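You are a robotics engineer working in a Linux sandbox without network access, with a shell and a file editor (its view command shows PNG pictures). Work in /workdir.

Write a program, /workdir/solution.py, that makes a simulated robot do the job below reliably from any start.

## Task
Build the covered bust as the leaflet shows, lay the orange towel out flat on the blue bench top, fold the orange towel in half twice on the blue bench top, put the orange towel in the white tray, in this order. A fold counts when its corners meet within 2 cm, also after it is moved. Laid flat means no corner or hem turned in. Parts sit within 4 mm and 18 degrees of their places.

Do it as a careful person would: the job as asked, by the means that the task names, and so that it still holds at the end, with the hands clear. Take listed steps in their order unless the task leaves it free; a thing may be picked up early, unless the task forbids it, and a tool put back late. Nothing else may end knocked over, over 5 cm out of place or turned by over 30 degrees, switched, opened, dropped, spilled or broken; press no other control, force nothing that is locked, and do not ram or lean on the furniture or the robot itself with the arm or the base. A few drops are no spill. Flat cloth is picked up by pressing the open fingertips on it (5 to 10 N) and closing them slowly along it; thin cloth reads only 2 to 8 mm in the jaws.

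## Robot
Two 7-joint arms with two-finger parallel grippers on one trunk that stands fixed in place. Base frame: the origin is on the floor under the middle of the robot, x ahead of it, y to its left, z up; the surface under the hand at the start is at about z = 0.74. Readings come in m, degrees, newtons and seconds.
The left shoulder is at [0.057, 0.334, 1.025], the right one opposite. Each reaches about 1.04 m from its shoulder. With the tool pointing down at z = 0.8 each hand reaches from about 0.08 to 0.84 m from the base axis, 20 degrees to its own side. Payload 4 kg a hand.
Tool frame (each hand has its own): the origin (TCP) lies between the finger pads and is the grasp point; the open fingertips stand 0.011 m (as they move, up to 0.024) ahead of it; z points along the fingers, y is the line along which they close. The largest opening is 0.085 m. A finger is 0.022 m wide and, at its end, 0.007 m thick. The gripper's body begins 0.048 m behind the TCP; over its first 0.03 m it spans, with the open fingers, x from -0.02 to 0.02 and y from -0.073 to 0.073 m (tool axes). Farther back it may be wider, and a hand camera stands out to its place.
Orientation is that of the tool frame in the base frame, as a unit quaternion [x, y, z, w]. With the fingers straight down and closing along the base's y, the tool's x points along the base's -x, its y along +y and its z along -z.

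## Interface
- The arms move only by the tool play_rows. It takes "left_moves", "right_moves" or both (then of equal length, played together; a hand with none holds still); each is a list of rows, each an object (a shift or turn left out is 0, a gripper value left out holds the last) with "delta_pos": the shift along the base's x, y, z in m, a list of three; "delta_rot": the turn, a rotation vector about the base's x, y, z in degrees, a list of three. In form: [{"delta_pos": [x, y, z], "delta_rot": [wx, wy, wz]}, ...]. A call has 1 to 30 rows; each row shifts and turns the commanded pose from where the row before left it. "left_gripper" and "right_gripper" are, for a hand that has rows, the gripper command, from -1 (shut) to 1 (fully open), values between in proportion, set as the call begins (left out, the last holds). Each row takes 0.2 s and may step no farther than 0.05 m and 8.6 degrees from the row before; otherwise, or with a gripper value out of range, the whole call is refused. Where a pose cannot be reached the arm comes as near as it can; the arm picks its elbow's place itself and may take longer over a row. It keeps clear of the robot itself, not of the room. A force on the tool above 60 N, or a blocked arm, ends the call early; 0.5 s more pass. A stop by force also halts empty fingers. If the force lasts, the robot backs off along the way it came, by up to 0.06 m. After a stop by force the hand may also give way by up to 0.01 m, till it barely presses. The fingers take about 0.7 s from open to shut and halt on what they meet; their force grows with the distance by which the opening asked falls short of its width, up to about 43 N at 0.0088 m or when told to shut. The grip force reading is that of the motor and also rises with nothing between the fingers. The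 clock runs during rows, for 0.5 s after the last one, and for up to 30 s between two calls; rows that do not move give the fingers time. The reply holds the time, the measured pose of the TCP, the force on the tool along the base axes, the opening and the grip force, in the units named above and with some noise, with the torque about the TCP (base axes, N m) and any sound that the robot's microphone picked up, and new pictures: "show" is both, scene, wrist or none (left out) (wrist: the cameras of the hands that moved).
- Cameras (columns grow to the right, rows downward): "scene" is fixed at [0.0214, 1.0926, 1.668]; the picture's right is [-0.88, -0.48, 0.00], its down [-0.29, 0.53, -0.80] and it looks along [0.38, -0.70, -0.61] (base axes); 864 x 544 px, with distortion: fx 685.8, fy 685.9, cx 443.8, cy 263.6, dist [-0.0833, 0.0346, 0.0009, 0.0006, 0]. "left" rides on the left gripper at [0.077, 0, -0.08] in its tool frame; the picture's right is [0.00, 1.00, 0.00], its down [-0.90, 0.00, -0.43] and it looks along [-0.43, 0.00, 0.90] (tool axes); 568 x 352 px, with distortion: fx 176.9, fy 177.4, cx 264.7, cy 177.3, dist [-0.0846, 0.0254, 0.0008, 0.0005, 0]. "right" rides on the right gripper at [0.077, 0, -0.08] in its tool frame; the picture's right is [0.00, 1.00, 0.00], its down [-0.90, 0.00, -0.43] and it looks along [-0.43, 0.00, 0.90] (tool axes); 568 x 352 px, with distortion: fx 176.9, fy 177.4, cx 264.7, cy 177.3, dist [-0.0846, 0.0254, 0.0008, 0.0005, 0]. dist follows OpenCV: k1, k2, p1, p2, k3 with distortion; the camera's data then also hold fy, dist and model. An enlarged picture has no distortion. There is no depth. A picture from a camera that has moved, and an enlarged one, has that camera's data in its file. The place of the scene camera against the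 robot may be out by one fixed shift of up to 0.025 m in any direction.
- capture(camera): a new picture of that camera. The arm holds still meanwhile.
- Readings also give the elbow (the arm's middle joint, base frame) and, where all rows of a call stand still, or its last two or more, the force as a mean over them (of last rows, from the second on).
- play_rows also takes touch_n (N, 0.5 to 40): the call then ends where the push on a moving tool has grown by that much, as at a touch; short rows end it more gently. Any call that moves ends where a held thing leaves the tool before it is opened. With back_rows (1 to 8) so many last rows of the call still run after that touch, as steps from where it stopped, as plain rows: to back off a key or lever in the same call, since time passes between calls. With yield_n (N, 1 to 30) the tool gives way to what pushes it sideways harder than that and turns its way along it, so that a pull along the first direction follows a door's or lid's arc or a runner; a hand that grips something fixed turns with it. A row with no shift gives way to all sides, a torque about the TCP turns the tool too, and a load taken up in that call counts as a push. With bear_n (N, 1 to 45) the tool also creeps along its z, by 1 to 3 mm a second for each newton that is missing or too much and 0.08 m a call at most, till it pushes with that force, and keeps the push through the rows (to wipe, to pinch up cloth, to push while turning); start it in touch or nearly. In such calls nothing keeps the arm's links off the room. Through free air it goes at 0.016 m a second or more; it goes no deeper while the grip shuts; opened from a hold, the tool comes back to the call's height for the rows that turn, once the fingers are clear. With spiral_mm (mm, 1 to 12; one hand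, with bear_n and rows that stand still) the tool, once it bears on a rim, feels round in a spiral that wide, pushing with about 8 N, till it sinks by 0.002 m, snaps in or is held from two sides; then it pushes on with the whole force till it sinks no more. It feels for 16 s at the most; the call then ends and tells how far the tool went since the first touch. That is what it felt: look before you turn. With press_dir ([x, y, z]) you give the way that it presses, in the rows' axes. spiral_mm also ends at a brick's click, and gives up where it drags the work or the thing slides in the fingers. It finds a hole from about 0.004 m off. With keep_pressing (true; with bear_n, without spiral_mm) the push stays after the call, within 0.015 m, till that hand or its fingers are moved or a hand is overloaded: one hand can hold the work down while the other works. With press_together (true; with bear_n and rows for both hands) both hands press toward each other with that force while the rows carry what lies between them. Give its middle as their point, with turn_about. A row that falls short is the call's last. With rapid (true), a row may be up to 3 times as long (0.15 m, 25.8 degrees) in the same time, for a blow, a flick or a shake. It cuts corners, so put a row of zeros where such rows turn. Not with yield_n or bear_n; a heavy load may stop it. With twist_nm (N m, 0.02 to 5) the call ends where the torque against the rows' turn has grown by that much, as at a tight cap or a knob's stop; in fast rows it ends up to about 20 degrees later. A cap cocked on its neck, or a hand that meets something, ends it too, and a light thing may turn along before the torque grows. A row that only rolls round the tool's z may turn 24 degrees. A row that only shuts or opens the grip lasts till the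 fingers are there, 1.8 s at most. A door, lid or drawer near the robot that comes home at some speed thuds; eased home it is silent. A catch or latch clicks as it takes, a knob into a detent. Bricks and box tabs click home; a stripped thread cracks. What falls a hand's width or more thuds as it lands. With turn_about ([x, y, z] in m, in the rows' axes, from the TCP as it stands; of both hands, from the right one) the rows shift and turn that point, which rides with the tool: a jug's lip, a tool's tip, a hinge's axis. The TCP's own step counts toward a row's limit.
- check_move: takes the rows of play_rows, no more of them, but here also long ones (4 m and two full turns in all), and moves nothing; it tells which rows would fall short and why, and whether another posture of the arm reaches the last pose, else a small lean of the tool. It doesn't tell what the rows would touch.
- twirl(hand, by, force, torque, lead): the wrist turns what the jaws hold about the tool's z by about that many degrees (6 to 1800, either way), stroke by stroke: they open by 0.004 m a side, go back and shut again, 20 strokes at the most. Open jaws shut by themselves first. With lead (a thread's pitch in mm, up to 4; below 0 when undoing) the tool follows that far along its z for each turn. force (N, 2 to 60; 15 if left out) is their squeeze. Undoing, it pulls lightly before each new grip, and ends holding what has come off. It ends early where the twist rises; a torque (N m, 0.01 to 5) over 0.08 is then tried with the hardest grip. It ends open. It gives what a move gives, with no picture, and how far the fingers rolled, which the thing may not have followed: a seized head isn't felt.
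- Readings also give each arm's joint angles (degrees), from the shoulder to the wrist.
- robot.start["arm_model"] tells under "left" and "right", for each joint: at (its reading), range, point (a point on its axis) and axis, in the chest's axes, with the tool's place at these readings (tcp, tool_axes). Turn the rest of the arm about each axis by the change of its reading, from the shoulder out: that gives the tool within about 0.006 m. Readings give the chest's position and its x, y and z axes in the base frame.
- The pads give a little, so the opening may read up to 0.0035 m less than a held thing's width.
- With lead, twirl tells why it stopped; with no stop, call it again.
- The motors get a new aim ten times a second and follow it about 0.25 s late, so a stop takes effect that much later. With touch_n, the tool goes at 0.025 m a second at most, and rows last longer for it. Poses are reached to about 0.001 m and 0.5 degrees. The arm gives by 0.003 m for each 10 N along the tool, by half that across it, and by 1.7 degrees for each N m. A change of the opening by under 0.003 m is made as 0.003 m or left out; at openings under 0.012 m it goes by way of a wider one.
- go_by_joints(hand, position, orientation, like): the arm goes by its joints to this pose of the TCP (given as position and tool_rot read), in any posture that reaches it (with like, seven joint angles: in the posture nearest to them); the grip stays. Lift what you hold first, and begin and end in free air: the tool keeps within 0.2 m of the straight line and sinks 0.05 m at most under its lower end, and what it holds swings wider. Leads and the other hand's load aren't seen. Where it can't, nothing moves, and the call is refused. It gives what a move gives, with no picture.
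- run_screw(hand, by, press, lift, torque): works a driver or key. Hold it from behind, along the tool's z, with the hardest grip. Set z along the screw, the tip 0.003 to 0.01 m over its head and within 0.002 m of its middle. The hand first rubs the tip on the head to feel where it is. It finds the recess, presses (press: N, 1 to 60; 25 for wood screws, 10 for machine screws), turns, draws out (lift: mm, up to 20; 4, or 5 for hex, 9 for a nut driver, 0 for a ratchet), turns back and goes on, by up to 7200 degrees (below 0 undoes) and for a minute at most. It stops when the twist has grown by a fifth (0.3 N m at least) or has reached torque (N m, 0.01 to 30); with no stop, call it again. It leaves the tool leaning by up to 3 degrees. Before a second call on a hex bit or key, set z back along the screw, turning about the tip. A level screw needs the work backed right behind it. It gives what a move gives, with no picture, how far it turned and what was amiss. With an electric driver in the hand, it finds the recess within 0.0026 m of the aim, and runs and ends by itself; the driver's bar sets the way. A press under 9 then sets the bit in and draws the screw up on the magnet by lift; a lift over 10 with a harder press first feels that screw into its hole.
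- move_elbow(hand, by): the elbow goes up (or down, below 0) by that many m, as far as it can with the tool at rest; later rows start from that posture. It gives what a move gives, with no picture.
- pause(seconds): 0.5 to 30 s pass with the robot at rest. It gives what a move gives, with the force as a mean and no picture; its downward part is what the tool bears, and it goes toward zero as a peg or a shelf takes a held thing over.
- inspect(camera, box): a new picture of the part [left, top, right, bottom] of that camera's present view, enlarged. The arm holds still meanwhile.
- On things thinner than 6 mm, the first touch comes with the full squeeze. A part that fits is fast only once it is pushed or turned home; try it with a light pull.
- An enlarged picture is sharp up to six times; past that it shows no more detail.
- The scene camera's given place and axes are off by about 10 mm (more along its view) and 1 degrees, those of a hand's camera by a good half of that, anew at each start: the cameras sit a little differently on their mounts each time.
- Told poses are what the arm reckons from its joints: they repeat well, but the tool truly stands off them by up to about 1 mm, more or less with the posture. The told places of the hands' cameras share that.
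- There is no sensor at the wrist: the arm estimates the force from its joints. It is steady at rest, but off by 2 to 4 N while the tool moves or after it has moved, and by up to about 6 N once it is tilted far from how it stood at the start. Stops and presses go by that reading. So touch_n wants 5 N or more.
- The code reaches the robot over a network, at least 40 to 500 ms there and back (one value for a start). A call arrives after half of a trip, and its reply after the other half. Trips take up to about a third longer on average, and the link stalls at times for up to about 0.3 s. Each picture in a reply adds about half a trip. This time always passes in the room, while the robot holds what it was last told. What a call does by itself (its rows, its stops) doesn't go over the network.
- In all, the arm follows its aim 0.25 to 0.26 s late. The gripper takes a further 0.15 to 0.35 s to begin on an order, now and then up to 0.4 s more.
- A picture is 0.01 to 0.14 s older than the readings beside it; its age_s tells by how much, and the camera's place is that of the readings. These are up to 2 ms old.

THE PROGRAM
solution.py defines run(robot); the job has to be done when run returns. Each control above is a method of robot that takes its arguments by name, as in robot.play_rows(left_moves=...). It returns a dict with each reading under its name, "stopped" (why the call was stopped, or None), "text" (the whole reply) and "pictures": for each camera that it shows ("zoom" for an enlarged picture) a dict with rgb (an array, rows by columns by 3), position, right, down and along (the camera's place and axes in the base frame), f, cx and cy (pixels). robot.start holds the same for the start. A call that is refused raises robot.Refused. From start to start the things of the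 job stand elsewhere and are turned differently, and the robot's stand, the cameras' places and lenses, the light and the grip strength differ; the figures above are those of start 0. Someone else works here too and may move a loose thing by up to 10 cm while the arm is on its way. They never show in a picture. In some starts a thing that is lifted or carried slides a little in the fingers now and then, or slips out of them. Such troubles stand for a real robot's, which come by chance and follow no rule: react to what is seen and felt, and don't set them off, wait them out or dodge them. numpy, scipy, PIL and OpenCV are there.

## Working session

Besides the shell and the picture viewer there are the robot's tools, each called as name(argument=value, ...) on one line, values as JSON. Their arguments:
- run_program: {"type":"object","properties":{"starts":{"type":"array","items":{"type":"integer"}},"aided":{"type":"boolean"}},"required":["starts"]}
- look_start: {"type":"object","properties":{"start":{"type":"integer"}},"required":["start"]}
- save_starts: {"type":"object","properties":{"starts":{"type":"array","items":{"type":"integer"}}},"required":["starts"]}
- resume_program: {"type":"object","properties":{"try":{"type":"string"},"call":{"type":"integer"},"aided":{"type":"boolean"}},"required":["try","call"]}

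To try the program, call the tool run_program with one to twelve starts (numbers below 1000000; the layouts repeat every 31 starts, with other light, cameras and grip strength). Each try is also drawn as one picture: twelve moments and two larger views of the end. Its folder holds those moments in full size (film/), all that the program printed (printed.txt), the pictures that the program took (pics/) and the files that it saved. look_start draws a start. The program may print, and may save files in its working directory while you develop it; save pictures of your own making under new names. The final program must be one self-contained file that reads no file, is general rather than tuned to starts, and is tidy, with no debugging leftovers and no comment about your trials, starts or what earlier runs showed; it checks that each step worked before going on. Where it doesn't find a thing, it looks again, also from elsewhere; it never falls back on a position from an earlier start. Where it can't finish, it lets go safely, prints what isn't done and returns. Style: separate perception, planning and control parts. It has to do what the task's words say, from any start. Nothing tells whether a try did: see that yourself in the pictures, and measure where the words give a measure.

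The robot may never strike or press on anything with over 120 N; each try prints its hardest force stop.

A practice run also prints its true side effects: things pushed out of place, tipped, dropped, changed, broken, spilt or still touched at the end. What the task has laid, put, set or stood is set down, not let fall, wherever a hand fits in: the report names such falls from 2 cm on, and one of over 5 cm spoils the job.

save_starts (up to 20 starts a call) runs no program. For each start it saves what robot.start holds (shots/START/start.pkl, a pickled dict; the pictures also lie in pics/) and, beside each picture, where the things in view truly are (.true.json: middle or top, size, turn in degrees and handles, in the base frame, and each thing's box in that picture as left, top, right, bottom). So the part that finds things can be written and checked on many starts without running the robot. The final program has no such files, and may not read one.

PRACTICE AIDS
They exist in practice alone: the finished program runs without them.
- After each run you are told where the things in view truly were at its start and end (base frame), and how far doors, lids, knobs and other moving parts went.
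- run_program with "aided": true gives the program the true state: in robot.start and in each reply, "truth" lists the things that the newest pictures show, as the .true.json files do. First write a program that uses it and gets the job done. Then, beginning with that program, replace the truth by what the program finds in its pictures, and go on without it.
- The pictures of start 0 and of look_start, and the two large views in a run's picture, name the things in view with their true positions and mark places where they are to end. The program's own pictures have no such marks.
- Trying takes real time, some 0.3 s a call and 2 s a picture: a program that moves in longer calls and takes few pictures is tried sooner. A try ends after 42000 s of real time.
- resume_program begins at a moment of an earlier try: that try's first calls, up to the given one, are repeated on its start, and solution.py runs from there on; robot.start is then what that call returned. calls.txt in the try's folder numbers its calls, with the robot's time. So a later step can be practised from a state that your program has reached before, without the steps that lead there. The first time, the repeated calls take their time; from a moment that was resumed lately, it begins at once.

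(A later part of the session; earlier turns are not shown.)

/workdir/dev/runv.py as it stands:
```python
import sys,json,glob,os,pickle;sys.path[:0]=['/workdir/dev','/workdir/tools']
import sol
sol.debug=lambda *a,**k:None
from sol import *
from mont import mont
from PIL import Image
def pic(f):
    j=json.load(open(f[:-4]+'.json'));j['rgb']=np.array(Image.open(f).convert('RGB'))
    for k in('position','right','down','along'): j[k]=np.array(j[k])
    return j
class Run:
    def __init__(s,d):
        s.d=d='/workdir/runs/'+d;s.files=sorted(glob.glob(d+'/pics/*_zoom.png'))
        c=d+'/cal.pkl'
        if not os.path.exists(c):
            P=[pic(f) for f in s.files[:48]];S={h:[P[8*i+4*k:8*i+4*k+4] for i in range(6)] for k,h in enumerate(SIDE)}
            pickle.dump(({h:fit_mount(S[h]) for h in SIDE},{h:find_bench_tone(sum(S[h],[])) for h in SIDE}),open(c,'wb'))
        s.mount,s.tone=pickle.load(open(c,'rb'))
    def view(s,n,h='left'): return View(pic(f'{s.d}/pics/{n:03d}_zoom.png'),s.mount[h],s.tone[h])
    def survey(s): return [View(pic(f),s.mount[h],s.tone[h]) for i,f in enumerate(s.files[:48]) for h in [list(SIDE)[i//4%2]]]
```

run_program(starts=[1,2,3,4,5,6,9,10,12,18], aided=true)

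```text
start 1: the program ran to its end; ended at 3572 s after 1772 calls; force stops 10, the hardest at 91 N; side effects: none; picture: runs/087_start1/film.png
truly, at the start (base frame, m): walnut plinth middle [0.424, 0.153, 0.761], turned -116.0 degrees; grey bust neck middle [0.521, 0.388, 0.772], turned -122.0 degrees; grey bust head middle [0.532, 0.096, 0.773], turned 123.0 degrees; clear dust cover middle [0.708, 0.323, 0.825], turned -138.0 degrees; orange towel middle [0.571, -0.214, 0.759], its own corners [[0.532, -0.182, 0.741], [0.63, -0.111, 0.754], [0.62, -0.21, 0.769], [0.516, -0.348, 0.741]], 30% lying open; blue bench top top [0.72, -0.15, 0.74], turned -90.0 degrees; white tray top [0.56, -0.52, 0.744], turned -90.0 degrees; bust stand middle [0.665, 0.14, 0.757], turned -90.0 degrees; white tray middle [0.56, -0.52, 0.755], turned -90.0 degrees; leaflet middle [0.876, -0.218, 0.873], turned -78.0 degrees
truly, at the end (base frame, m): walnut plinth middle [0.666, 0.118, 0.781], turned -91.0 degrees; grey bust neck middle [0.666, 0.123, 0.814], turned -90.0 degrees; grey bust head middle [0.666, 0.149, 0.863], turned -90.0 degrees; clear dust cover middle [0.676, 0.153, 0.842], turned -139.0 degrees; orange towel middle [0.522, -0.171, 0.742], its own corners [[0.648, -0.364, 0.741], [0.38, -0.343, 0.747], [0.396, 0.02, 0.75], [0.656, -0.002, 0.741]], 98% lying open; blue bench top top [0.72, -0.15, 0.74], turned -90.0 degrees; white tray top [0.561, -0.527, 0.744], turned -89.0 degrees; white tray middle [0.561, -0.527, 0.755], turned -89.0 degrees

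start 2: the program ran to its end; ended at 3528 s after 1518 calls; force stops 0; side effects: bu towel on the floor; picture: runs/087_start2/film.png
truly, at the start (base frame, m): walnut plinth middle [0.529, 0.041, 0.761], turned 63.0 degrees; grey bust neck middle [0.482, -0.082, 0.772], turned -139.0 degrees; grey bust head middle [0.544, 0.184, 0.773], turned 48.0 degrees; clear dust cover middle [0.771, 0.335, 0.825], turned -172.0 degrees; orange towel middle [0.677, -0.173, 0.76], its own corners [[0.634, -0.127, 0.743], [0.724, -0.065, 0.76], [0.81, -0.209, 0.753], [0.608, -0.3, 0.741]], 32% lying open; blue bench top top [0.77, -0.15, 0.74], turned -90.0 degrees; white tray top [0.61, -0.52, 0.744], turned -90.0 degrees; bust stand middle [0.715, 0.14, 0.757], turned -90.0 degrees; white tray middle [0.61, -0.52, 0.755], turned -90.0 degrees
truly, at the end (base frame, m): walnut plinth middle [0.715, 0.118, 0.782], turned 75.0 degrees; grey bust neck middle [0.717, 0.124, 0.815], turned -108.0 degrees; grey bust head middle [0.724, 0.15, 0.863], turned -104.0 degrees; clear dust cover middle [0.737, 0.165, 0.845], turned -178.0 degrees; orange towel middle [0.351, -0.296, 0.017], its own corners [[0.46, -0.231, 0.002], [0.354, -0.385, 0.011], [0.326, -0.267, 0.036], [0.355, -0.206, 0.003]], 23% lying open; blue bench top top [0.77, -0.15, 0.74], turned -90.0 degrees; white tray top [0.592, -0.662, 0.744], turned -91.0 degrees

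start 3: the program ran to its end; ended at 3290 s after 1668 calls; force stops 0; side effects: bu tray was pushed out of place; picture: runs/087_start3/film.png
truly, at the start (base frame, m): walnut plinth middle [0.504, 0.395, 0.761], turned -114.0 degrees; grey bust neck middle [0.469, 0.294, 0.772], turned 137.0 degrees; grey bust head middle [0.494, 0.187, 0.773], turned 116.0 degrees; clear dust cover middle [0.636, 0.362, 0.825], turned -97.0 degrees; orange towel middle [0.568, -0.152, 0.757], its own corners [[0.524, -0.119, 0.741], [0.623, -0.063, 0.752], [0.652, -0.154, 0.789], [0.509, -0.29, 0.741]], 34% lying open; blue bench top top [0.72, -0.1, 0.74], turned -90.0 degrees; white tray top [0.56, -0.47, 0.744], turned -90.0 degrees; bust stand middle [0.665, 0.19, 0.757], turned -90.0 degrees; white tray middle [0.56, -0.47, 0.755], turned -90.0 degrees; leaflet middle [0.859, -0.215, 0.873], turned -96.0 degrees
truly, at the end (base frame, m): walnut plinth middle [0.666, 0.168, 0.781], turned 178.0 degrees; grey bust neck middle [0.666, 0.173, 0.814], turned -92.0 degrees; grey bust head middle [0.666, 0.198, 0.863], turned -90.0 degrees; clear dust cover middle [0.665, 0.19, 0.839], turned -102.0 degrees; orange towel middle [0.53, -0.13, 0.751], its own corners [[0.546, 0.022, 0.741], [0.577, -0.024, 0.746], [0.504, -0.352, 0.747], [0.514, -0.165, 0.741]], 33% lying open; blue bench top top [0.72, -0.1, 0.74], turned -90.0 degrees; white tray top [0.562, -0.525, 0.744], turned -90.0 degrees; white tray middle [0.562, -0.525, 0.755], turned -90.0 degrees

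start 4: the program ran to its end; ended at 3678 s after 1617 calls; force stops 0; side effects: none; picture: runs/087_start4/film.png
truly, at the start (base frame, m): walnut plinth middle [0.52, 0.414, 0.761], turned 36.0 degrees; grey bust neck middle [0.529, 0.272, 0.772], turned 62.0 degrees; grey bust head middle [0.59, 0.171, 0.773], turned 95.0 degrees; clear dust cover middle [0.729, 0.473, 0.825], turned -143.0 degrees; orange towel middle [0.665, -0.067, 0.759], its own corners [[0.633, -0.01, 0.741], [0.769, -0.003, 0.756], [0.706, -0.095, 0.756], [0.555, -0.161, 0.741]], 31% lying open; blue bench top top [0.77, -0.05, 0.74], turned -90.0 degrees; white tray top [0.61, -0.42, 0.744], turned -90.0 degrees; bust stand middle [0.715, 0.24, 0.757], turned -90.0 degrees; white tray middle [0.61, -0.42, 0.755], turned -90.0 degrees
truly, at the end (base frame, m): walnut plinth middle [0.716, 0.218, 0.781], turned -2.0 degrees; grey bust neck middle [0.716, 0.224, 0.814], turned -93.0 degrees; grey bust head middle [0.717, 0.25, 0.863], turned -90.0 degrees; clear dust cover middle [0.715, 0.239, 0.839], turned -144.0 degrees; orange towel middle [0.564, -0.108, 0.742], its own corners [[0.441, -0.296, 0.741], [0.678, -0.247, 0.741], [0.701, 0.065, 0.742], [0.429, 0.069, 0.752]], 93% lying open; blue bench top top [0.77, -0.05, 0.74], turned -90.0 degrees; white tray top [0.61, -0.426, 0.744], turned -89.0 degrees; white tray middle [0.61, -0.426, 0.755], turned -89.0 degrees

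start 5: the program ran to its end; ended at 3781 s after 1733 calls; force stops 0; side effects: none; picture: runs/087_start5/film.png
truly, at the start (base frame, m): walnut plinth middle [0.495, 0.329, 0.761], turned -165.0 degrees; grey bust neck middle [0.598, 0.328, 0.772], turned -34.0 degrees; grey bust head middle [0.536, 0.19, 0.773], turned 81.0 degrees; clear dust cover middle [0.644, 0.464, 0.825], turned -102.0 degrees; orange towel middle [0.654, -0.065, 0.758], its own corners [[0.619, -0.019, 0.741], [0.747, 0.034, 0.756], [0.72, -0.073, 0.77], [0.588, -0.175, 0.741]], 32% lying open; blue bench top top [0.77, -0.05, 0.74], turned -90.0 degrees; white tray top [0.61, -0.42, 0.744], turned -90.0 degrees; bust stand middle [0.715, 0.24, 0.757], turned -90.0 degrees; white tray middle [0.61, -0.42, 0.755], turned -90.0 degrees; leaflet middle [0.903, -0.102, 0.873], turned -82.0 degrees
truly, at the end (base frame, m): walnut plinth middle [0.716, 0.218, 0.781], turned -91.0 degrees; grey bust neck middle [0.716, 0.222, 0.814], turned -91.0 degrees; grey bust head middle [0.716, 0.248, 0.863], turned -91.0 degrees; clear dust cover middle [0.716, 0.24, 0.839], turned -103.0 degrees; orange towel middle [0.528, 0.057, 0.753], its own corners [[0.544, 0.253, 0.742], [0.559, 0.122, 0.753], [0.571, -0.036, 0.748], [0.542, 0.044, 0.744]], 30% lying open; blue bench top top [0.77, -0.05, 0.74], turned -90.0 degrees; white tray top [0.614, -0.46, 0.744], turned -90.0 degrees; white tray middle [0.614, -0.46, 0.755], turned -90.0 degrees

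start 6: the program ran to its end; ended at 3138 s after 1460 calls; force stops 0; side effects: bu tray was pushed out of place; picture: runs/087_start6/film.png
truly, at the start (base frame, m): walnut plinth middle [0.42, 0.542, 0.761], turned -26.0 degrees; grey bust neck middle [0.59, 0.495, 0.772], turned 21.0 degrees; grey bust head middle [0.543, 0.291, 0.773], turned -93.0 degrees; clear dust cover middle [0.74, 0.471, 0.825], turned 166.0 degrees; orange towel middle [0.669, -0.003, 0.76], its own corners [[0.632, 0.027, 0.741], [0.718, 0.101, 0.759], [0.723, -0.003, 0.758], [0.605, -0.134, 0.741]], 30% lying open; blue bench top top [0.72, 0.0, 0.74], turned -90.0 degrees; white tray top [0.56, -0.37, 0.744], turned -90.0 degrees; bust stand middle [0.665, 0.29, 0.757], turned -90.0 degrees; white tray middle [0.56, -0.37, 0.755], turned -90.0 degrees
truly, at the end (base frame, m): walnut plinth middle [0.666, 0.267, 0.781], turned 0.0 degrees; grey bust neck middle [0.666, 0.272, 0.814], turned -92.0 degrees; grey bust head middle [0.666, 0.298, 0.863], turned -91.0 degrees; clear dust cover middle [0.666, 0.292, 0.839], turned 160.0 degrees; orange towel middle [0.521, -0.047, 0.742], its own corners [[0.63, 0.125, 0.759], [0.371, 0.13, 0.746], [0.4, -0.247, 0.743], [0.663, -0.199, 0.741]], 98% lying open; blue bench top top [0.72, 0.0, 0.74], turned -90.0 degrees; white tray top [0.61, -0.383, 0.744], turned -96.0 degrees; white tray middle [0.61, -0.383, 0.755], turned -96.0 degrees; bust stand middle [0.665, 0.29, 0.757], turned -90.0 degrees

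start 9: the program ran to its end; ended at 3651 s after 1858 calls; force stops 0; side effects: none; picture: runs/087_start9/film.png
truly, at the start (base frame, m): walnut plinth middle [0.552, 0.253, 0.761], turned -163.0 degrees; grey bust neck middle [0.596, 0.389, 0.772], turned 78.0 degrees; grey bust head middle [0.575, 0.111, 0.773], turned -65.0 degrees; clear dust cover middle [0.735, 0.426, 0.825], turned -176.0 degrees; orange towel middle [0.629, -0.119, 0.758], its own corners [[0.608, -0.066, 0.741], [0.75, -0.051, 0.751], [0.694, -0.164, 0.759], [0.528, -0.199, 0.741]], 33% lying open; blue bench top top [0.77, -0.05, 0.74], turned -90.0 degrees; white tray top [0.61, -0.42, 0.744], turned -90.0 degrees; bust stand middle [0.715, 0.24, 0.757], turned -90.0 degrees; white tray middle [0.61, -0.42, 0.755], turned -90.0 degrees
truly, at the end (base frame, m): walnut plinth middle [0.716, 0.217, 0.781], turned 179.0 degrees; grey bust neck middle [0.716, 0.223, 0.814], turned -92.0 degrees; grey bust head middle [0.717, 0.249, 0.863], turned -90.0 degrees; clear dust cover middle [0.727, 0.251, 0.842], turned 179.0 degrees; orange towel middle [0.537, -0.081, 0.743], its own corners [[0.484, -0.267, 0.751], [0.484, -0.261, 0.741], [0.483, 0.106, 0.741], [0.488, 0.096, 0.756]], 49% lying open; blue bench top top [0.77, -0.05, 0.74], turned -90.0 degrees; white tray top [0.61, -0.425, 0.744], turned -89.0 degrees; white tray middle [0.61, -0.425, 0.755], turned -89.0 degrees

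start 10: the program ran to its end; ended at 3448 s after 1695 calls; force stops 0; side effects: none; picture: runs/087_start10/film.png
truly, at the start (base frame, m): walnut plinth middle [0.436, 0.472, 0.761], turned -32.0 degrees; grey bust neck middle [0.614, 0.114, 0.772], turned -28.0 degrees; grey bust head middle [0.477, 0.072, 0.773], turned 123.0 degrees; clear dust cover middle [0.721, 0.448, 0.825], turned 96.0 degrees; orange towel middle [0.652, -0.021, 0.756], its own corners [[0.615, 0.015, 0.741], [0.714, 0.072, 0.753], [0.715, -0.016, 0.748], [0.584, -0.163, 0.741]], 33% lying open; white tray top [0.56, -0.37, 0.744], turned -90.0 degrees; bust stand middle [0.665, 0.29, 0.757], turned -90.0 degrees; white tray middle [0.56, -0.37, 0.755], turned -90.0 degrees
truly, at the end (base frame, m): walnut plinth middle [0.665, 0.267, 0.781], turned -1.0 degrees; grey bust neck middle [0.665, 0.273, 0.814], turned -92.0 degrees; grey bust head middle [0.666, 0.299, 0.863], turned -91.0 degrees; clear dust cover middle [0.666, 0.292, 0.839], turned 94.0 degrees; orange towel middle [0.556, -0.036, 0.742], its own corners [[0.691, -0.217, 0.751], [0.43, -0.227, 0.741], [0.414, 0.148, 0.746], [0.684, 0.151, 0.753]], 98% lying open; blue bench top top [0.72, 0.0, 0.74], turned -90.0 degrees; white tray top [0.56, -0.374, 0.744], turned -89.0 degrees; white tray middle [0.56, -0.374, 0.755], turned -89.0 degrees; bust stand middle [0.665, 0.29, 0.757], turned -90.0 degrees

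start 12: the program ran to its end; ended at 4094 s after 1720 calls; force stops 0; side effects: none; picture: runs/087_start12/film.png
truly, at the start (base frame, m): walnut plinth middle [0.419, 0.492, 0.761], turned -64.0 degrees; grey bust neck middle [0.528, 0.168, 0.772], turned 89.0 degrees; grey bust head middle [0.481, 0.315, 0.773], turned -29.0 degrees; clear dust cover middle [0.592, 0.48, 0.825], turned -163.0 degrees; orange towel middle [0.557, -0.023, 0.758], its own corners [[0.512, 0.022, 0.741], [0.629, 0.066, 0.753], [0.609, -0.052, 0.789], [0.476, -0.15, 0.741]], 32% lying open; blue bench top top [0.67, 0.0, 0.74], turned -90.0 degrees; white tray top [0.51, -0.37, 0.744], turned -90.0 degrees; bust stand middle [0.615, 0.29, 0.757], turned -90.0 degrees
truly, at the end (base frame, m): walnut plinth middle [0.615, 0.269, 0.781], turned -90.0 degrees; grey bust neck middle [0.616, 0.274, 0.814], turned -93.0 degrees; grey bust head middle [0.618, 0.3, 0.863], turned -94.0 degrees; clear dust cover middle [0.614, 0.291, 0.839], turned -164.0 degrees; orange towel middle [0.431, -0.008, 0.742], its own corners [[0.568, 0.156, 0.743], [0.306, 0.171, 0.748], [0.295, -0.169, 0.727], [0.541, -0.182, 0.763]], 93% lying open; blue bench top top [0.67, 0.0, 0.74], turned -90.0 degrees; white tray top [0.51, -0.371, 0.744], turned -90.0 degrees; white tray middle [0.51, -0.371, 0.755], turned -90.0 degrees; bust stand middle [0.615, 0.29, 0.757], turned -90.0 degrees

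start 18: the program ran to its end; ended at 3316 s after 1562 calls; force stops 0; side effects: none; picture: runs/087_start18/film.png
truly, at the start (base frame, m): walnut plinth middle [0.601, 0.163, 0.761], turned 174.0 degrees; grey bust neck middle [0.639, 0.076, 0.772], turned -17.0 degrees; grey bust head middle [0.49, 0.196, 0.773], turned -108.0 degrees; clear dust cover middle [0.689, 0.457, 0.825], turned -153.0 degrees; orange towel middle [0.735, -0.092, 0.759], its own corners [[0.711, -0.057, 0.741], [0.793, -0.005, 0.769], [0.769, -0.092, 0.766], [0.64, -0.213, 0.741]], 31% lying open; blue bench top top [0.77, -0.05, 0.74], turned -90.0 degrees; white tray top [0.61, -0.42, 0.744], turned -90.0 degrees; bust stand middle [0.715, 0.24, 0.757], turned -90.0 degrees
truly, at the end (base frame, m): walnut plinth middle [0.715, 0.218, 0.781], turned -180.0 degrees; grey bust neck middle [0.715, 0.223, 0.814], turned -90.0 degrees; grey bust head middle [0.715, 0.249, 0.863], turned -91.0 degrees; clear dust cover middle [0.714, 0.24, 0.839], turned -154.0 degrees; orange towel middle [0.565, -0.088, 0.742], its own corners [[0.701, 0.1, 0.741], [0.426, 0.096, 0.741], [0.433, -0.279, 0.747], [0.687, -0.249, 0.741]], 100% lying open; blue bench top top [0.77, -0.05, 0.74], turned -90.0 degrees; white tray top [0.611, -0.422, 0.744], turned -90.0 degrees; white tray middle [0.611, -0.422, 0.755], turned -90.0 degrees
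```

```bash
cd /workdir; python3 tools/brief.py 087 1 2 3 4 5 6 9 10 12 18
```

```text
s1: 1:30 T 2:67 Lf 3:58 S 4:100/3 F1 5:51/4P5 F2 (3.7) (4.4) 6:29/34S54 T 7:27 miss 8:27 T 9:34 giveup STOP T! 10:21 giveup STOP T! 11:22 T 12:50 Sf 13:86 d0 14:91/10 i1 15:91/10 d3 16:97/6 d1 17:98/6 F1 18:53/6P9 F2 (3.7) (8.8) 19:28/41S56 T 20:26/9S47 SLIP T! 21:27 giveup STOP T! 22:19 T 23:40 T 24:62 Lf 25:54 Lf 26:99/10 d2 27:99/8 i2 28:99/6 F1 29:50/19P29 L 30:54/26P39 STOP T! 31:20 T 32:59 L 33:96/11 d2 34:98/10 i2 35:98/8 F1 36:51/14P22 L 37:52/22P43 giveup STOP T! 38:29 STOP T! 39:21 T 40:36 L 41:82 42:82 Lf 43:87 d2 44:88 d0 45:88cut 46:88 Lf 47:100/9 d2 48:100/8 i2 49:100/5 F1 SLIP giveup T 50:33/69P37 S 51:79 Lf 52:98/8 d2 53:99/8 i3 54:99/8 d3 55:98/7 F1 56:48/19P25 L 57:53/21P47 T 58:41 L 59:46 giveup STOP T! 60:21 T 61:48 Lf 62:87 d2 63:88 i1 64:88 d0 65:86cut 66:86 d1 67:87 Lf 68:100/9 d2 69:100/10 i2 70:94/10cut 71:94/9 i0 72:94/11 d1 73:96/10 Lf 74:99/12 d2 75:97/11 i3 76:97/7 F1 77:52/7P6 F2 (3.7) (10.5) 78:27/21S37 T 79:35 Lf 80:44 giveup STOP T! 81:23 T 82:40 STOP T! 83:21 T 84:44 L 85:64 Lf 86:96/23 d2 87:96/21 i3 88:92/9 i1 89:92/10 d3 90:94/9 d1 91:96/11 Lf 92:96/5 F1 93:51/13P19 L 94:54/16P42 L 95:59 Lf 96:97/6 F1 97:52/20P22 STOP T! 98:22 T 99:46 Lf 100:70 Lf 101:68 S 102:96/10 d3 103:98/9 i1 FAIL
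s2: 1:32 T 2:54 L 3:51 S 4:96/10 d3 5:99/6 F1 6:50/6P7 F2 hover! 7:50/7P7 F3 hover! 8:50/5P7 F3 hover! 9:50/5P7 F3 hover! 10:50/7P7 F3 hover! 11:50/5P7 F3 hover! 12:50/6P7 F3 hover! 13:50/6P7 F3 hover! 14:50/6P7 F3 hover! 15:50/6P7 F3 hover! 16:50/6P7 F3 hover! 17:50/6P7 F3 hover! 18:50/5P7 F3 hover! 19:50/5P7 F3 hover! 20:50/6P7 F3 hover! 21:50/6P7 F3 hover! 22:50/7P7 F3 hover! 23:50/6P7 F3 hover! 24:50/6P7 F3 hover! 25:50/7P7 F3 hover! 26:50/5P7 F3 hover! 27:50/6P7 F3 hover! 28:50/6P7 F3 hover! 29:50/6P7 F3 hover! 30:50/5P7 F3 hover! 31:50/5P7 F3 hover! 32:50/5P7 F3 (4.3) (4.3) 33:27/14S22 Q stow 34:22/15S31 T 35:48/20P31 L 36:56/10P36 giveup T 37:60 S 38:95/16 d2 39:95/17 i3 40:24 T 41:50 SLIP T! 42:31 T 43:34 Lf 44:39 miss 45:38 S 46:69 miss 47:68 L 48:71 Lf 49:87 d2 50:88 i0 51:88 d0 52:88 Lf 53:99/5 F1 54:53/7P10 F2 (7.6) (11.2) 55:27/16S44 T 56:48 L 57:56/6P34 giveup T 58:36 L 59:67 T 60:55 Lf 61:78 Lf 62:81 L 63:99/7 F1 64:50/21P24 T 65:40 giveup T 66:45 Sf 67:88 d3 68:91/19 i0 69:91/21 d1 70:91/16 i1 71:92/6 L 72:91/11 d2 73:94/21 i0 74:94/22 i3 75:88 i1 76:32 L 77:87 d3 78:95/52 d2 79:96/52 i3 80:92/14 i0 81:92/15 d1 82:93/30 Lf 83:99/10 d2 84:100/10 i2 85:100/7 F1 86:50/4P12 F2 (3.2) 87:48/15P13 SLIP T! 88:19 miss 89:21 miss 90:21 miss 91:21 miss 92:21 miss 93:22 miss 94:21 miss
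s3: 1:34 T 2:41 giveup T 3:39 miss 4:37 SLIP T! 5:28 T 6:38 T 7:40 L 8:90/53 d1 9:92/57 i2 10:93/53 i3 11:93/52 i0 12:90/59 d2 13:83 S 14:73 L 15:99/10 d2 16:100/10 i2 17:100/8 d1 18:99/8 F1 19:53/6P6 F2 (3.6) (4.4) 20:27/27S39 T 21:39 Lf 22:83 miss 23:79 miss 24:76 T 25:46 L 26:77 Lf 27:97/18 d2 28:99/13 i0 29:99/10 i2 30:93/9 d3 31:96/7 d1 32:97/7 Lf 33:98/11 d2 34:99/11 i3 35:99/5 F1 36:51/7P19 F2 (2.7) 37:48/15P19 T 38:43 Lf 39:100/10 d2 40:100/9 i2 41:100/4 F1 42:52/6P10 F2 (3.6) (9.5) 43:30/30P36 T 44:28 miss 45:28 miss 46:28 miss 47:29 miss 48:29 miss 49:29 miss 50:29 miss 51:29 SLIP T! 52:22 miss 53:22 miss 54:22 T 55:41 L 56:81 Lf 57:95/14 d2 58:98/12 i1 59:98/7 F1 60:50/22P25 L 61:53/35P47 T 62:32 Lf 63:65 Lf 64:96/9 d1 65:96/10 i3 66:93/12 i1 67:93/12 d2 68:94/27 d0 69:97/7 F1 70:51/11P11 F2 (3.2) 71:47/23P12 SLIP T! 72:23 T 73:35 L 74:52 Lf 75:85 d3 76:93/41 i3 77:88 i1 78:88 d2 79:95/14 i2 80:94/7 i0 81:94/8 d1 82:97/4 L 83:97/10 d2 84:99/5 F1 85:51/5P9 F2 (2.7) 86:47/19P9 SLIP T! 87:17 T 88:20 T 89:43 miss 90:42 miss 91:41 Lf 92:39 miss 93:38 miss 94:38 miss 95:38 miss 96:37 miss 97:37 miss 98:37 miss 99:37 Lf 100:89/49 T FAIL
s4: 1:31 miss 2:32 Lf 3:43 miss 4:42 SLIP T! 5:39cut 6:39 L 7:43 S 8:74 L 9:76 T 10:42 T 11:47 Lf 12:50 S 13:66 L 14:87 d2 15:93/29 i0 16:93/27 i3 17:92/31 d3 18:94/44 miss 19:92/46 i2 20:92/47 d1 21:94/50 L 22:85 d2 23:95/47 i3 24:91/50 i1 25:91/51 d3 26:92/50 d0 27:94/49 Lf 28:99/4 F1 29:54 L 30:60 Lf 31:99/5 F1 32:53/7P13 F2 (3.5) (10.1) 33:29/45S61 T 34:26 miss 35:26 miss 36:26 SLIP T! 37:21 SLIP T! 38:23 T 39:51 S 40:92/11 d3 41:97/17 i1 42:97/12 d2 43:99/13 i2 44:88 d1 45:97/5 F1 46:53/4P7 F2 (2.8) 47:48/25P6 T 48:49 Lf 49:57 Lf 50:72 Lf 51:98/7 d2 52:99/5 F1 53:51/14P26 T 54:42 Lf 55:98/6 F1 miss 56:95/7 d2 57:98/7 F2 58:51/6P9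 F2 (3.2) 59:49/18P10 SLIP T! 60:34 L 61:45/62P9 L 62:51/9P23 giveup T 63:58 T 64:69 Lf 65:80 Lf 66:98/12 d2 67:99/13 i3 68:93/13cut 69:93/13 d3 70:97/11 i1 71:97/10 d1 72:97/11 Lf 73:99/5 F1 74:53 Lf 75:99/11 d2 76:100/12 i3 77:94/13 i1 78:94/12 d3 79:96/11 d1 80:97/13 Lf 81:99/8 d2 82:99/7 F1 83:51/5P13 F2 (2.4) 84:49/21P13 T 85:68 S 86:90/25 d3 87:90/19 i0 88:87 i2 89:82cut 90:82 S 91:72 T 92:45 S 93:62cut 94:62cut 95:62 T 96:53 S 97:93/34 d1 98:96/36 i2 99:96/36 i0 100:97/36 d2 101:98/33 i1 102:98/33 d3 103:98/36 L 104:96/39 d2 105:99/36 i2 FAIL
s5: 1:32 T 2:50 T 3:51 T 4:55 T 5:37 T 6:76 S 7:99/16 d1 8:98/16 i0 9:98/7 d2 10:100/4 F1 11:51/6P5 F2 (3.7) (4.0) 12:27/10S16 Q stow 13:27/30S61 T 14:45 SLIP Lf 15:82 Lf 16:88 d2 17:89/7 d0 18:89/5 d3 19:89/4 Lf 20:88 d2 21:89/6 d0 22:89/3 miss 23:87 i0 24:87 d3 25:88 miss 26:85 Lf 27:99/9 d1 28:98/7 F1 miss 29:95/8 i1 30:95/5 d2 31:100/3 F2 32:51/5P8 F2 (5.9) (4.0) 33:27/5S16 Q stow 34:27/33S56 T 35:27 SLIP T! 36:23 T 37:46 Lf 38:43 SLIP giveup T 39:40 T 40:41 miss 41:38 T 42:51 T 43:37 T 44:46 T 45:58 L 46:85 d3 47:94/36 d2 48:97/16 i0 49:98/14 d0 50:100/7 F1 miss 51:95/6 Lf 52:97/10 d2 53:99/11 d3 54:99/11 i3 55:99/6 F1 56:51/8P13 F2 (5.9) (4.0) 57:26/4S21 Q stow 58:21/10S29 59:23/10S27 60:23/14S28 T 61:31/39P49 Lf 62:34 T 63:55 L 64:99/10 d2 65:100/10 i1 66:100/6 F1 67:51/7P14 F2 (3.1) 68:48/18P13 SLIP T! 69:37cut 70:37 L 71:51 giveup T 72:41 S 73:51cut 74:51 T 75:53 T 76:49 T 77:47 Lf 78:58 Lf 79:88 d1 80:98/11 i2 81:98/10 i0 82:98/7 F1 miss 83:97/9 d2 84:98/8 d3 85:98/8 Lf 86:94/7 d2 87:97/4 d3 88:97/4 d1 89:97/4 Lf 90:98/8 F1 91:52/15P37 L 92:52/13P47 miss 93:50/22P37 miss 94:50/27P38 T 95:38 T 96:44 L 97:56 giveup T 98:43 T 99:56 miss 100:53 L 101:69 Lf 102:80 T FAIL
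s6: 1:30cut 2:30 T 3:37 T 4:50 L 5:66 S 6:82 S 7:92/3 d3 8:94/29 i2 9:95/18 i1 10:96/4 d1 11:95/5 d2 12:96/7 L 13:95/8 d3 14:95/5 d1 15:96/4 Lf 16:94/4 d1 17:95/3 d3 18:95/4 Lf 19:95/5 d2 20:95/5 d3 21:95/5 d1 22:95/5 Lf 23:96/13 d2 24:95/14 i2 25:87 d1 26:94/10 d3 27:94/13 28:94/10 Lf 29:94/11 d2 30:94/7 d1 31:94/9 d3 32:94/7 miss 33:92/19 i1 34:94/6 Lf 35:92/12 d2 36:95/12 i2 37:95/10 d1 38:96/9 d3 39:97/8 miss 40:95/11 i0 41:95/10 i1 42:96/6 SLIP giveup T 43:32 S 44:61 T 45:64 Sf 46:56 L 47:55 Lf 48:100/11 d2 49:99/11 i3 50:99/11 d3 51:98/10 i1 52:98/10 i2 53:98/9 d0 54:100/12 miss 55:98/17 i0 56:99/12 Lf 57:100/8 d2 58:100/8 i2 59:80cut 60:80 Lf 61:99/14 d2 62:99/15 i3 63:99/11 i1 64:99/11 d3 65:99/12 d1 66:99/12 Lf 67:97/8 F1 68:50/20P22 L 69:55 miss 70:53 L 71:57 T 72:38/40P26 Lf 73:40 Sf 74:50 Lf 75:63 SLIP T! 76:29 T 77:36 T 78:43 Lf 79:64 Lf 80:66 T 81:45 Lf 82:57 Sf 83:54 Lf 84:96/12 d2 85:98/14 i1 86:98/12 i3 87:98/12 d3 88:96/8 d1 89:96/9 Lf 90:95/17 d2 91:97/15 i2 92:97/15 i0 93:97/15 d3 94:91/11 d0 95:96/15 Lf 96:96/14 d1 97:96/14 i1 98:96/10 d2 99:97/12 d3 100:96/13 i3 101:97/13 Lf 102:94/16 d2 FAIL
s9: 1:33 T 2:62 S 3:71 L 4:98/7 d2 5:100/4 F1 6:52/4P9 F2 (4.1) (9.6) 7:28/31S60 T 8:28/32S70 T 9:50 L 10:57 Lf 11:97/7 F1 12:51/7P12 F2 (6.7) (4.4) 13:28/11S28 SLIP T! 14:33 L 15:45 Lf 16:50 giveup T 17:43 T 18:35 T 19:42 S 20:51 L 21:94/18 d3 22:96/20 i0 23:76 S 24:75 SLIP T! 25:22 T 26:41 S 27:83 d3 28:88 i0 29:89/10 i3 30:88 d2 31:92/17 i2 32:91/19 d0 33:91/11 Lf 34:96/14 d2 35:98/7 F1 36:50/6P10 F2 (3.7) (3.0) (4.8) 37:26/21S71 miss 38:27/24S69 Lf 39:27 T 40:39 L 41:48 L 42:97/9 d2 43:99/6 F1 SLIP giveup T 44:47 Lf 45:45 T 46:37 giveup T 47:42 T 48:47 Lf 49:83 Lf 50:96/17 d2 51:98/17 d3 52:97/18 i3 53:98/7 d1 54:98/6 L 55:97/11 d2 56:97/8 F1 57:51/11P5 F2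 (5.2) (3.3) (4.1) 58:28/21S38 T 59:36 giveup T 60:38 SLIP giveup T 61:39 Lf 62:68 T 63:33 T 64:44 T 65:42 T 66:38 T 67:46 giveup T 68:36 T 69:46 L 70:57 S 71:56 Lf 72:88 d3 73:87 i3 74:83 i1 75:83 i0 76:96/10 d2 77:97/7 d1 78:97/7 F1 79:50/23P28 miss 80:51/21P27 L 81:53/26P42 L 82:53 L 83:56 T 84:65 T 85:50 T 86:41 giveup T 87:38 giveup T 88:33 Lf 89:59cut 90:59 T 91:47 S 92:97/17 d2 93:97/9 i3 94:94/15 i1 95:94/15 d0 96:95/14 d3 97:96/12 Lf 98:97/15 d2 99:99/13 i0 100:99/7 F1 101:51/8P18 F2 (3.3) FAIL
s10: 1:33 Lf 2:46 Sf 3:84 d3 4:87 i0 5:87 i2 6:87 d2 7:96/9 d0 8:99/4 Lf 9:100/5 F1 10:53/6P11 F2 (3.3) 11:49/18P12 SLIP T! 12:42cut 13:42 Lf 14:56 S 15:92/23 d3 16:97/16 i1 17:98/15 i0 18:99/13 d0 19:99/12 d1 20:99/12 Lf 21:97/8 d2 22:97/9 i2 23:97/4 F1 24:51/8P18 F2 (3.3) 25:48/23P19 T 26:46 L 27:51/20P33 SLIP giveup T 28:41/68P26 Lf 29:70 T 30:50 miss 31:47 L 32:85 d2 33:87 i2 34:87 d3 35:86 i1 36:86 d1 37:88 i3 38:88 L 39:90/15 d2 40:92/20 i2 41:92/18 i3 42:91/18 i1 43:91/18 d3 44:90/24 d1 45:91/18 L 46:86 d2 47:92/41 i3 48:96/58 i1 49:96/57 d3 50:94/58 d1 51:96/56 L 52:88 d2 53:95/54 i3 54:98/11 i1 55:98/11 d0 56:99/8cut 57:99/5 F1 miss 58:97/3 d3 59:98/5 F2 60:50/11P12 F2 (4.3) (3.6) 61:28/16S36 SLIP T! 62:27/16S34 T 63:21/16P37 T 64:43 L 65:43 L 66:44/21P44 miss 67:45 T 68:49 L 69:70 Lf 70:97/8 d2 71:99/5 F1 72:50/13P18 L 73:51/10P39 T 74:43 Lf 75:79 Lf 76:98/6 F1 77:50/11P8 F2 (3.6) (3.6) 78:27/9S26 T 79:26 T 80:40 Lf 81:29 Lf 82:37cut 83:37 giveup T 84:36 T 85:40 Lf 86:67 Lf 87:100/8 F1 88:50/25P31 L 89:54/25P48 T 90:34/22P22 L 91:35 L 92:54 L 93:52 miss 94:51 L 95:52 SLIP giveup T 96:43 L 97:57 T 98:38 Lf 99:66 Lf 100:99/7 F1 101:51/12P26 L 102:57/14P49 miss 103:57/13P49 Lf FAIL
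s12: 1:32 Sf 2:59 Lf 3:56 Lf 4:100/13 d0 5:100/13 i1 6:100/8 F1 7:52/7P20 F2 (6.8) (4.4) 8:28/8S37 SLIP T! 9:19 T 10:40 T 11:48 T 12:54 Lf 13:91/6 d3 14:91/6 d1 15:91/7 i2 16:91/7 i0 17:91/6 d2 18:93/6 L 19:92/8 d1 20:92/6 i2 21:92/6 d3 22:91/5 d0 23:93/3 Lf 24:91/19 d3 25:92/16 i3 26:81cut 27:81 S 28:88 d3 29:89/17 i1 30:70 S 31:87 d1 32:93/13 i2 33:93/13 d3 34:92/17 i1 35:84 i3 36:85 d0 37:88cut 38:88 L 39:90/14 d1 40:97/7 i0 41:97/10 i1 42:43 T 43:49 Lf 44:76 Lf 45:99/6 F1 46:51/7P5 F2 (4.0) (4.0) 47:27/11S19 Q stow 48:23/25S20 miss 49:24/18S25 T 50:41 Lf 51:47cut 52:47 S 53:98/12 d3 54:99/8 i1 55:99/7 F1 56:51/7P7 F2 (8.0) (4.0) 57:28/13S26 T 58:40 Lf 59:57 S 60:94/6 d3 61:97/5 F1 62:52/8P13 F2 (7.2) (3.6) 63:28/9S43 T 64:41 Lf 65:89/42 d2 66:89/38 i0 67:89/39 i1 68:89/39 d3 69:86 d0 70:91/43cut 71:91/42 i3 72:91/42 SLIP giveup SLIP T! 73:43cut 74:43 T 75:44 Lf 76:53 Lf 77:98/5 F1 78:51/12P16 F2 hover! 79:51/11P16 F3 (3.6) (8.0) 80:31/47S78 T 81:44 giveup T 82:37 T 83:73 SLIP giveup T 84:48 T 85:45 giveup T 86:40 L 87:52 T 88:52 Lf 89:51 Sf 90:52 Lf 91:70 SLIP T! 92:30 T 93:42 L 94:67 Lf 95:99/11 d2 96:99/13 i2 97:100/4 F1 98:52/5P9 F2 (3.6) (11.6) 99:28/23S43 T 100:26/11P40 T 101:26/13P28 T 102:38 S 103:45 S 104:96/16 d3 105:97/15 i0 FAIL
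s18: 1:31 T 2:80 S 3:73 L 4:86 d3 5:95/48 i3 6:95/50 i0 7:95/50 d2 8:96/49 d0 9:96/51 Lf 10:98/5 F1 11:51/7P9 F2 (2.3) 12:48/19P9 SLIP T! 13:40cut 14:40 T 15:32 T 16:38 L 17:65 Lf 18:94/12 d2 19:99/11 i3 20:99/6 F1 21:52/14P46 L 22:55 miss 23:53 L 24:59 miss 25:59 giveup T 26:38 T 27:37 S 28:36 T 29:46 S 30:70 S 31:69 T 32:58 S 33:90/32 d3 34:95/32 i1 35:96/34 i3 36:78 S 37:90/31 d3 38:95/30 i1 39:72 L 40:88 d1 41:97/9 i1 42:89/27 i3 43:89/27 d2 44:87 L 45:93/12 d2 46:99/12 i1 47:90/16 i2 48:91/10 i3 49:93/8 d0 50:98/4 d3 51:98/5 F1 52:50/8P9 F2 (3.2) 53:47/16P9 T 54:41 Lf 55:67 56:67 Lf 57:100/8 F1 58:51/8P15 F2 (3.2) 59:47/25P16 SLIP T! 60:28 T 61:44 T 62:42 Lf 63:68 Lf 64:96/16 d2 65:98/19 i1 66:75 S 67:90/13 d3 68:95/19 i1 69:86 i3 70:87 i0 71:87 d1 72:91/9 d0 73:97/12cut 74:97/13 Lf 75:97/10 d2 76:99/8 F1 77:52/10P4 F2 (2.3) 78:47/20P5 SLIP T! 79:29cut 80:29 Lf 81:64 S 82:94/16 d3 83:96/15 i0 84:75 L 85:97/10 d2 86:98/6 i0 87:98/6 d1 88:99/11 d0 89:100/6 F1 90:51/9P11 F2 (3.9) SLIP (3.2) (8.0) 91:25/24S51 T 92:26 T 93:27 L 94:60 S 95:95/13 d3 96:95/18 i2 97:96/19 i3 98:94/18 d2 99:97/16 i1 100:97/15 i0 101:97/16 d1 102:96/15 L 103:98/19 d2 FAIL
```

```bash
cd /workdir && for s in 1 2 9; do echo == $s; grep -n -E "cover|probe|STOP|SHORT|short" runs/087_start$s/log.txt | awk '/BUST DONE/{exit} {print}' | cut -c1-190 | head -48; done
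```

```text
== 1
5:#58 t37 surveyed cover true-est [2.6 4.7] z 0 yaw 0.0 tilt 0 | w 85.3 F [0.1, 0.4, -0.6] j7 90
15:#73 t75 probe [0. 0.] [0.5 0.7 0.4] | w 45.9 F [0.4, 0.5, 2.5] j7 68
29:#91 t109 probe [0. 0.] [0.2 0.2 1. ] | w 37.1 F [0.1, 1.2, 0.6] j7 69
43:#110 t147 probe [0. 0.] [-0.2  0.2  0.5] | w 40.1 F [-1.1, 1.5, 0.2] j7 -93
51:#118 t159 sight cover true-est [0.2 1.3] z 0 yaw 0.0 tilt 0 | w 85.3 F [0.5, 1.6, -0.2] j7 -75
53:#121 t168 bare cover 0.66 | w 59.8 F [-0.3, 1.3, -0.8] j7 156
59:#125 t173 sight cover true-est [-0.   1.4] z 0 yaw 0.0 tilt 0 | w 85.3 F [0.6, 1.9, -1.3] j7 110
60:#127 t175 sight cover true-est [-0.7  1.4] z 0 yaw 0.0 tilt 0 | w 85.3 F [1.0, 1.0, -0.9] j7 116
62:#129 t178 bare cover 0.00 | w 59.8 F [0.3, 0.8, -0.6] j7 144
66:#137 t199 probe [0. 0.] [ 0.5 -0.7  0.8] | w 27.5 F [-1.5, 2.0, -1.0] j7 120
67:#139 t202 released cover true-est [1.1 0.2] z 0 yaw 0.0 tilt 0 | w 60.5 F [0.0, 1.5, -1.1] j7 122
68:#141 t205 cover check cover None | w 85.3 F [-0.5, 0.4, -1.4] j7 107
69:#141 t205 bare cover 0.00 | w 85.3 F [-0.5, 0.4, -1.4] j7 107
109:  STOP 555.9 stopped in row 10 (right hand): the force on the tool passed its limit at 83 N (the readings are from after the stop) (hand on the other arm)
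116:  STOP 627.0 stopped in row 8 (left hand): the force on the tool passed its limit at 75 N (the readings are from after the stop) (hand on the other arm)
149:  STOP 942.2 stopped in row 4 (right hand): the held thing left the tool
156:  STOP 1004.8 stopped in row 10 (right hand): the force on the tool passed its limit at 88 N (the readings are from after the stop) (hand on the other arm)
191:  STOP 1302.1 stopped in row 7 (right hand): the force on the tool passed its limit at 82 N (the readings are from after the stop) (hand on the other arm)
219:  STOP 1545.0 stopped in row 10 (right hand): the force on the tool passed its limit at 72 N (the readings are from after the stop) (hand on the other arm)
224:  STOP 1579.2 stopped in row 3 (left hand): the force on the tool passed its limit at 75 N (the readings are from after the stop) (hand on the other arm)
259:  STOP 1854.5 stopped in row 17 (left hand): the held thing left the tool
300:  STOP 2223.7 stopped in row 10 (right hand): the force on the tool passed its limit at 82 N (the readings are from after the stop) (hand on the other arm)
364:  STOP 2780.6 stopped in row 9 (left hand): the force on the tool passed its limit at 81 N (the readings are from after the stop) (hand on the other arm)
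373:  STOP 2854.9 stopped in row 4 (right hand): the force on the tool passed its limit at 91 N (the readings are from after the stop) (hand on the other arm)
428:  STOP 3348.9 stopped in row 5 (right hand): the force on the tool passed its limit at 85 N (the readings are from after the stop) (hand on the other arm)
454:#1769 t3566 cover check cover None | w 85.3 F [0.6, 3.4, 1.5] j7 77
455:#1769 t3566 bare cover 0.20 | w 85.3 F [0.6, 3.4, 1.5] j7 77
456:covered False
== 2
5:#58 t60 surveyed cover true-est [2.1 3.7] z 0 yaw 0.0 tilt 0 | w 85.1 F [0.1, -1.6, 0.5] j7 90
15:  STOP 102.7 stopped in row 17 (left hand): the force on the tool changed by as much as was asked
16:#73 t103 probe [0. 0.] [-0.4  0.3 11.6] | w 46.1 F [-0.6, -1.2, -0.2] j7 71
18:  STOP 109.3 stopped in row 6 (left hand): the force on the tool changed by as much as was asked
19:#77 t109 probe [-0.  -2.2] [ 0.1 -3.2 13.6] | w 46.1 F [-0.7, -0.6, 0.7] j7 71
20:  STOP 115.5 stopped in row 14 (left hand): the force on the tool changed by as much as was asked
21:#80 t116 probe [0.  2.2] [-0.3  1.3 11.6] | w 46.1 F [-0.5, -3.2, 1.2] j7 71
23:  STOP 122.2 stopped in row 6 (left hand): the force on the tool changed by as much as was asked
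24:#84 t122 probe [ 1.9 -1.1] [ 1.1 -1.6 12.8] | w 46.1 F [-0.6, -2.0, -0.1] j7 71
25:  STOP 128.8 stopped in row 16 (left hand): the force on the tool changed by as much as was asked
26:#87 t129 probe [-1.9 -1.1] [-1.4  0.   0.3] | w 46.1 F [-0.7, 0.4, -0.1] j7 71
40:#105 t171 probe [0. 0.] [-0.2  0.5  0.9] | w 37.3 F [-1.1, 0.0, 3.6] j7 -97
54:  STOP 211.9 stopped in row 17 (left hand): the force on the tool changed by as much as was asked
55:#124 t212 probe [0. 0.] [-0.1 -1.4 14.3] | w 40.0 F [-1.0, -1.6, -0.1] j7 70
57:#128 t220 probe [-0.  -2.2] [-0.4 -2.5  0.5] | w 40.0 F [-0.3, 0.1, 1.9] j7 70
65:#136 t233 sight cover true-est [-1.9 -1.1] z 0 yaw 0.0 tilt 0 | w 85.1 F [-0.1, -1.2, -0.2] j7 63
67:#138 t237 bare cover 0.00 | w 60.5 F [0.3, -0.8, -1.0] j7 31
71:#146 t260 probe [0. 0.] [0.4 0.7 0.4] | w 27.5 F [-1.0, 0.6, -0.6] j7 13
72:#148 t264 released cover true-est [-0.4  1.7] z 0 yaw 0.0 tilt 0 | w 59.6 F [0.7, -0.4, -0.4] j7 13
73:#150 t266 cover check cover None | w 85.1 F [-0.8, -0.1, -0.3] j7 13
74:#150 t266 bare cover 0.00 | w 85.1 F [-0.8, -0.1, -0.3] j7 13
98:  SHORT left hand out of reach, approached as far as the arm can: row 12 (row 12: the arm would meet the other arm; short by 0.03 m and 5.0 degrees)
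99:#243 t482 hover short | w 60.5 F [-0.7, -2.0, 0.5] j7 -60
102:  SHORT left hand out of reach, approached as far as the arm can: row 12 (row 12: the arm would meet the other arm; short by 0.018 m and 3.0 degrees)
103:#249 t507 hover short | w 60.5 F [-1.8, -0.8, -0.3] j7 -49
106:  SHORT left hand out of reach, approached as far as the arm can: row 12 (row 12: the arm would meet the other arm; short by 0.018 m and 3.0 degrees)
107:#255 t531 hover short | w 60.5 F [-1.4, -0.1, 0.1] j7 -40
110:  SHORT left hand out of reach, approached as far as the arm can: row 12 (row 12: the arm would meet the other arm; short by 0.018 m and 3.0 degrees)
111:#261 t554 hover short | w 60.5 F [-0.8, -0.3, 0.7] j7 -39
114:  SHORT left hand out of reach, approached as far as the arm can: row 12 (row 12: the arm would meet the other arm; short by 0.019 m and 3.0 degrees)
115:#267 t579 hover short | w 60.5 F [-0.5, -2.3, -0.6] j7 -40
118:  SHORT left hand out of reach, approached as far as the arm can: row 12 (row 12: the arm would meet the other arm; short by 0.016 m and 3.0 degrees)
119:#273 t605 hover short | w 60.5 F [-0.7, -1.3, 0.3] j7 -39
122:  SHORT left hand out of reach, approached as far as the arm can: row 12 (row 12: the arm would meet the other arm; short by 0.014 m and 3.0 degrees)
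123:#279 t630 hover short | w 60.5 F [-0.9, -1.6, 0.8] j7 -39
126:  SHORT left hand out of reach, approached as far as the arm can: row 12 (row 12: the arm would meet the other arm; short by 0.018 m and 3.0 degrees)
127:#285 t654 hover short | w 60.5 F [-1.3, -0.9, -0.4] j7 -38
130:  SHORT left hand out of reach, approached as far as the arm can: row 12 (row 12: the arm would meet the other arm; short by 0.007 m and 1.0 degrees)
131:#291 t679 hover short | w 60.5 F [-1.2, -0.2, -0.3] j7 -57
134:  SHORT left hand out of reach, approached as far as the arm can: row 12 (row 12: the arm would meet the other arm; short by 0.007 m and 1.0 degrees)
135:#297 t704 hover short | w 60.5 F [-1.6, -0.6, -0.3] j7 -57
138:  SHORT left hand out of reach, approached as far as the arm can: row 12 (row 12: the arm would meet the other arm; short by 0.004 m and 1.0 degrees)
139:#303 t729 hover short | w 60.5 F [-2.1, -1.5, 0.7] j7 -58
142:  SHORT left hand out of reach, approached as far as the arm can: row 12 (row 12: the arm would meet the other arm; short by 0.004 m and 1.0 degrees)
143:#309 t753 hover short | w 60.5 F [-1.3, -0.4, -0.3] j7 -58
146:  SHORT left hand out of reach, approached as far as the arm can: row 12 (row 12: the arm would meet the other arm; short by 0.004 m and 1.0 degrees)
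147:#315 t778 hover short | w 60.5 F [-1.4, -1.1, 0.3] j7 -57
150:  SHORT left hand out of reach, approached as far as the arm can: row 12 (row 12: the arm would meet the other arm; short by 0.01 m and 2.0 degrees)
== 9
5:#58 t36 surveyed cover true-est [0.8 1.6] z 0 yaw 0.0 tilt 0 | w 85.1 F [1.9, -0.6, 0.0] j7 90
15:#73 t74 probe [0. 0.] [0.1 0.2 0.4] | w 45.9 F [1.4, -0.5, 2.7] j7 76
29:#94 t121 probe [0. 0.] [-0.8 -0.3  0.2] | w 37.4 F [3.5, 2.9, -0.2] j7 87
43:#112 t154 probe [0. 0.] [-0.  -0.5  1.4] | w 40.0 F [0.8, -0.8, 2.6] j7 74
51:#120 t166 sight cover true-est [0.6 1.4] z 0 yaw 0.0 tilt 0 | w 85.1 F [1.2, 0.5, -0.3] j7 85
53:#122 t170 bare cover 0.00 | w 59.9 F [1.2, 0.6, 0.6] j7 143
57:#130 t190 probe [0. 0.] [-0.2  0.1  0.1] | w 27.8 F [0.0, 0.1, 0.9] j7 125
58:#132 t193 released cover true-est [0.6 1.4] z 0 yaw 0.0 tilt 0 | w 60.3 F [0.9, -0.1, -1.0] j7 128
59:#134 t196 cover check cover true-est [0.4 1. ] z 0 yaw 0.0 tilt 0 | w 85.1 F [0.3, 0.5, 0.8] j7 83
60:#134 t196 bare cover 0.00 | w 85.1 F [0.3, 0.5, 0.8] j7 83
114:  STOP 705.2 stopped in row 20 (right hand): the held thing left the tool
162:  STOP 1111.4 stopped in row 7 (right hand): the held thing left the tool
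208:  SHORT left hand out of reach, approached as far as the arm can: row 1 (row 1: joint 4 at its end (1 is at the shoulder); short by 0.005 m and 0.0 degrees)
228:  STOP 1685.3 stopped in row 4 (right hand): the held thing left the tool
296:  STOP 2298.2 stopped in row 4 (right hand): the held thing left the tool
447:#1855 t3645 cover check cover true-est [-2.6 -2.5] z -5 yaw 0.0 tilt 5 | w 85.1 F [1.7, -0.8, -1.2] j7 94
448:#1855 t3645 bare cover 0.22 | w 85.1 F [1.7, -0.8, -1.2] j7 94
449:covered False
```

```bash
cd /workdir; cat dev/cr.py; R="(0.15,0.15)" python3 dev/cr.py 6 0.85 runs/087_start1/top{06,19,78}.pkl runs/087_start2/top{33,34,55}.pkl runs/087_start3/top20.pkl runs/087_start4/top33.pkl runs/087_start5/top{12,13,33,34}.pkl runs/087_start9/top{07,13,37,58}.pkl runs/087_start10/top{61,78}.pkl runs/087_start12/top{08,47,48,57,63,99}.pkl
```

```text
"""rectified towel views: cr.py COLS SCALE top*.pkl (true corners as dots)"""
import sys;sys.path.insert(0,'/workdir/dev')
from runv import *
def load(f):
    p,tone,t,mount=pickle.load(open(f,'rb'));v=View(p,mount,tone);c=np.array(t['own_corners']);return v,t,c
def rect(v,mid,h=0.003,R=(0.16,0.22),cell=0.0008):
    xs=mid[0]-np.arange(-R[0],R[0],cell);ys=mid[1]-np.arange(-R[1],R[1],cell);X,Y=np.meshgrid(xs,ys,indexing='ij')
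    uv=v.project(np.c_[X.ravel(),Y.ravel(),np.full(X.size,0.74+h)]).reshape(*X.shape,2).astype(np.float32)
    return cv2.remap(np.ascontiguousarray(v.rgb),uv[...,0],uv[...,1],cv2.INTER_CUBIC),lambda p:(int((mid[1]+R[1]-p[1])/cell),int((mid[0]+R[0]-p[0])/cell))
if __name__=='__main__':
    ims=[]
    for f in sys.argv[3:]:
        v,t,c=load(f);im,px=rect(v,t['centre'],R=eval(os.environ.get('R','(0.16,0.22)')))
        for p in c: cv2.circle(im,px(p),2,(0,255,0),-1)
        cv2.putText(im,f.split('/')[-2][4:]+f[-6:-4],(3,14),0,0.5,(255,255,0),1);ims.append(im)
    mont(ims,int(sys.argv[1]),scale=float(sys.argv[2]))
```

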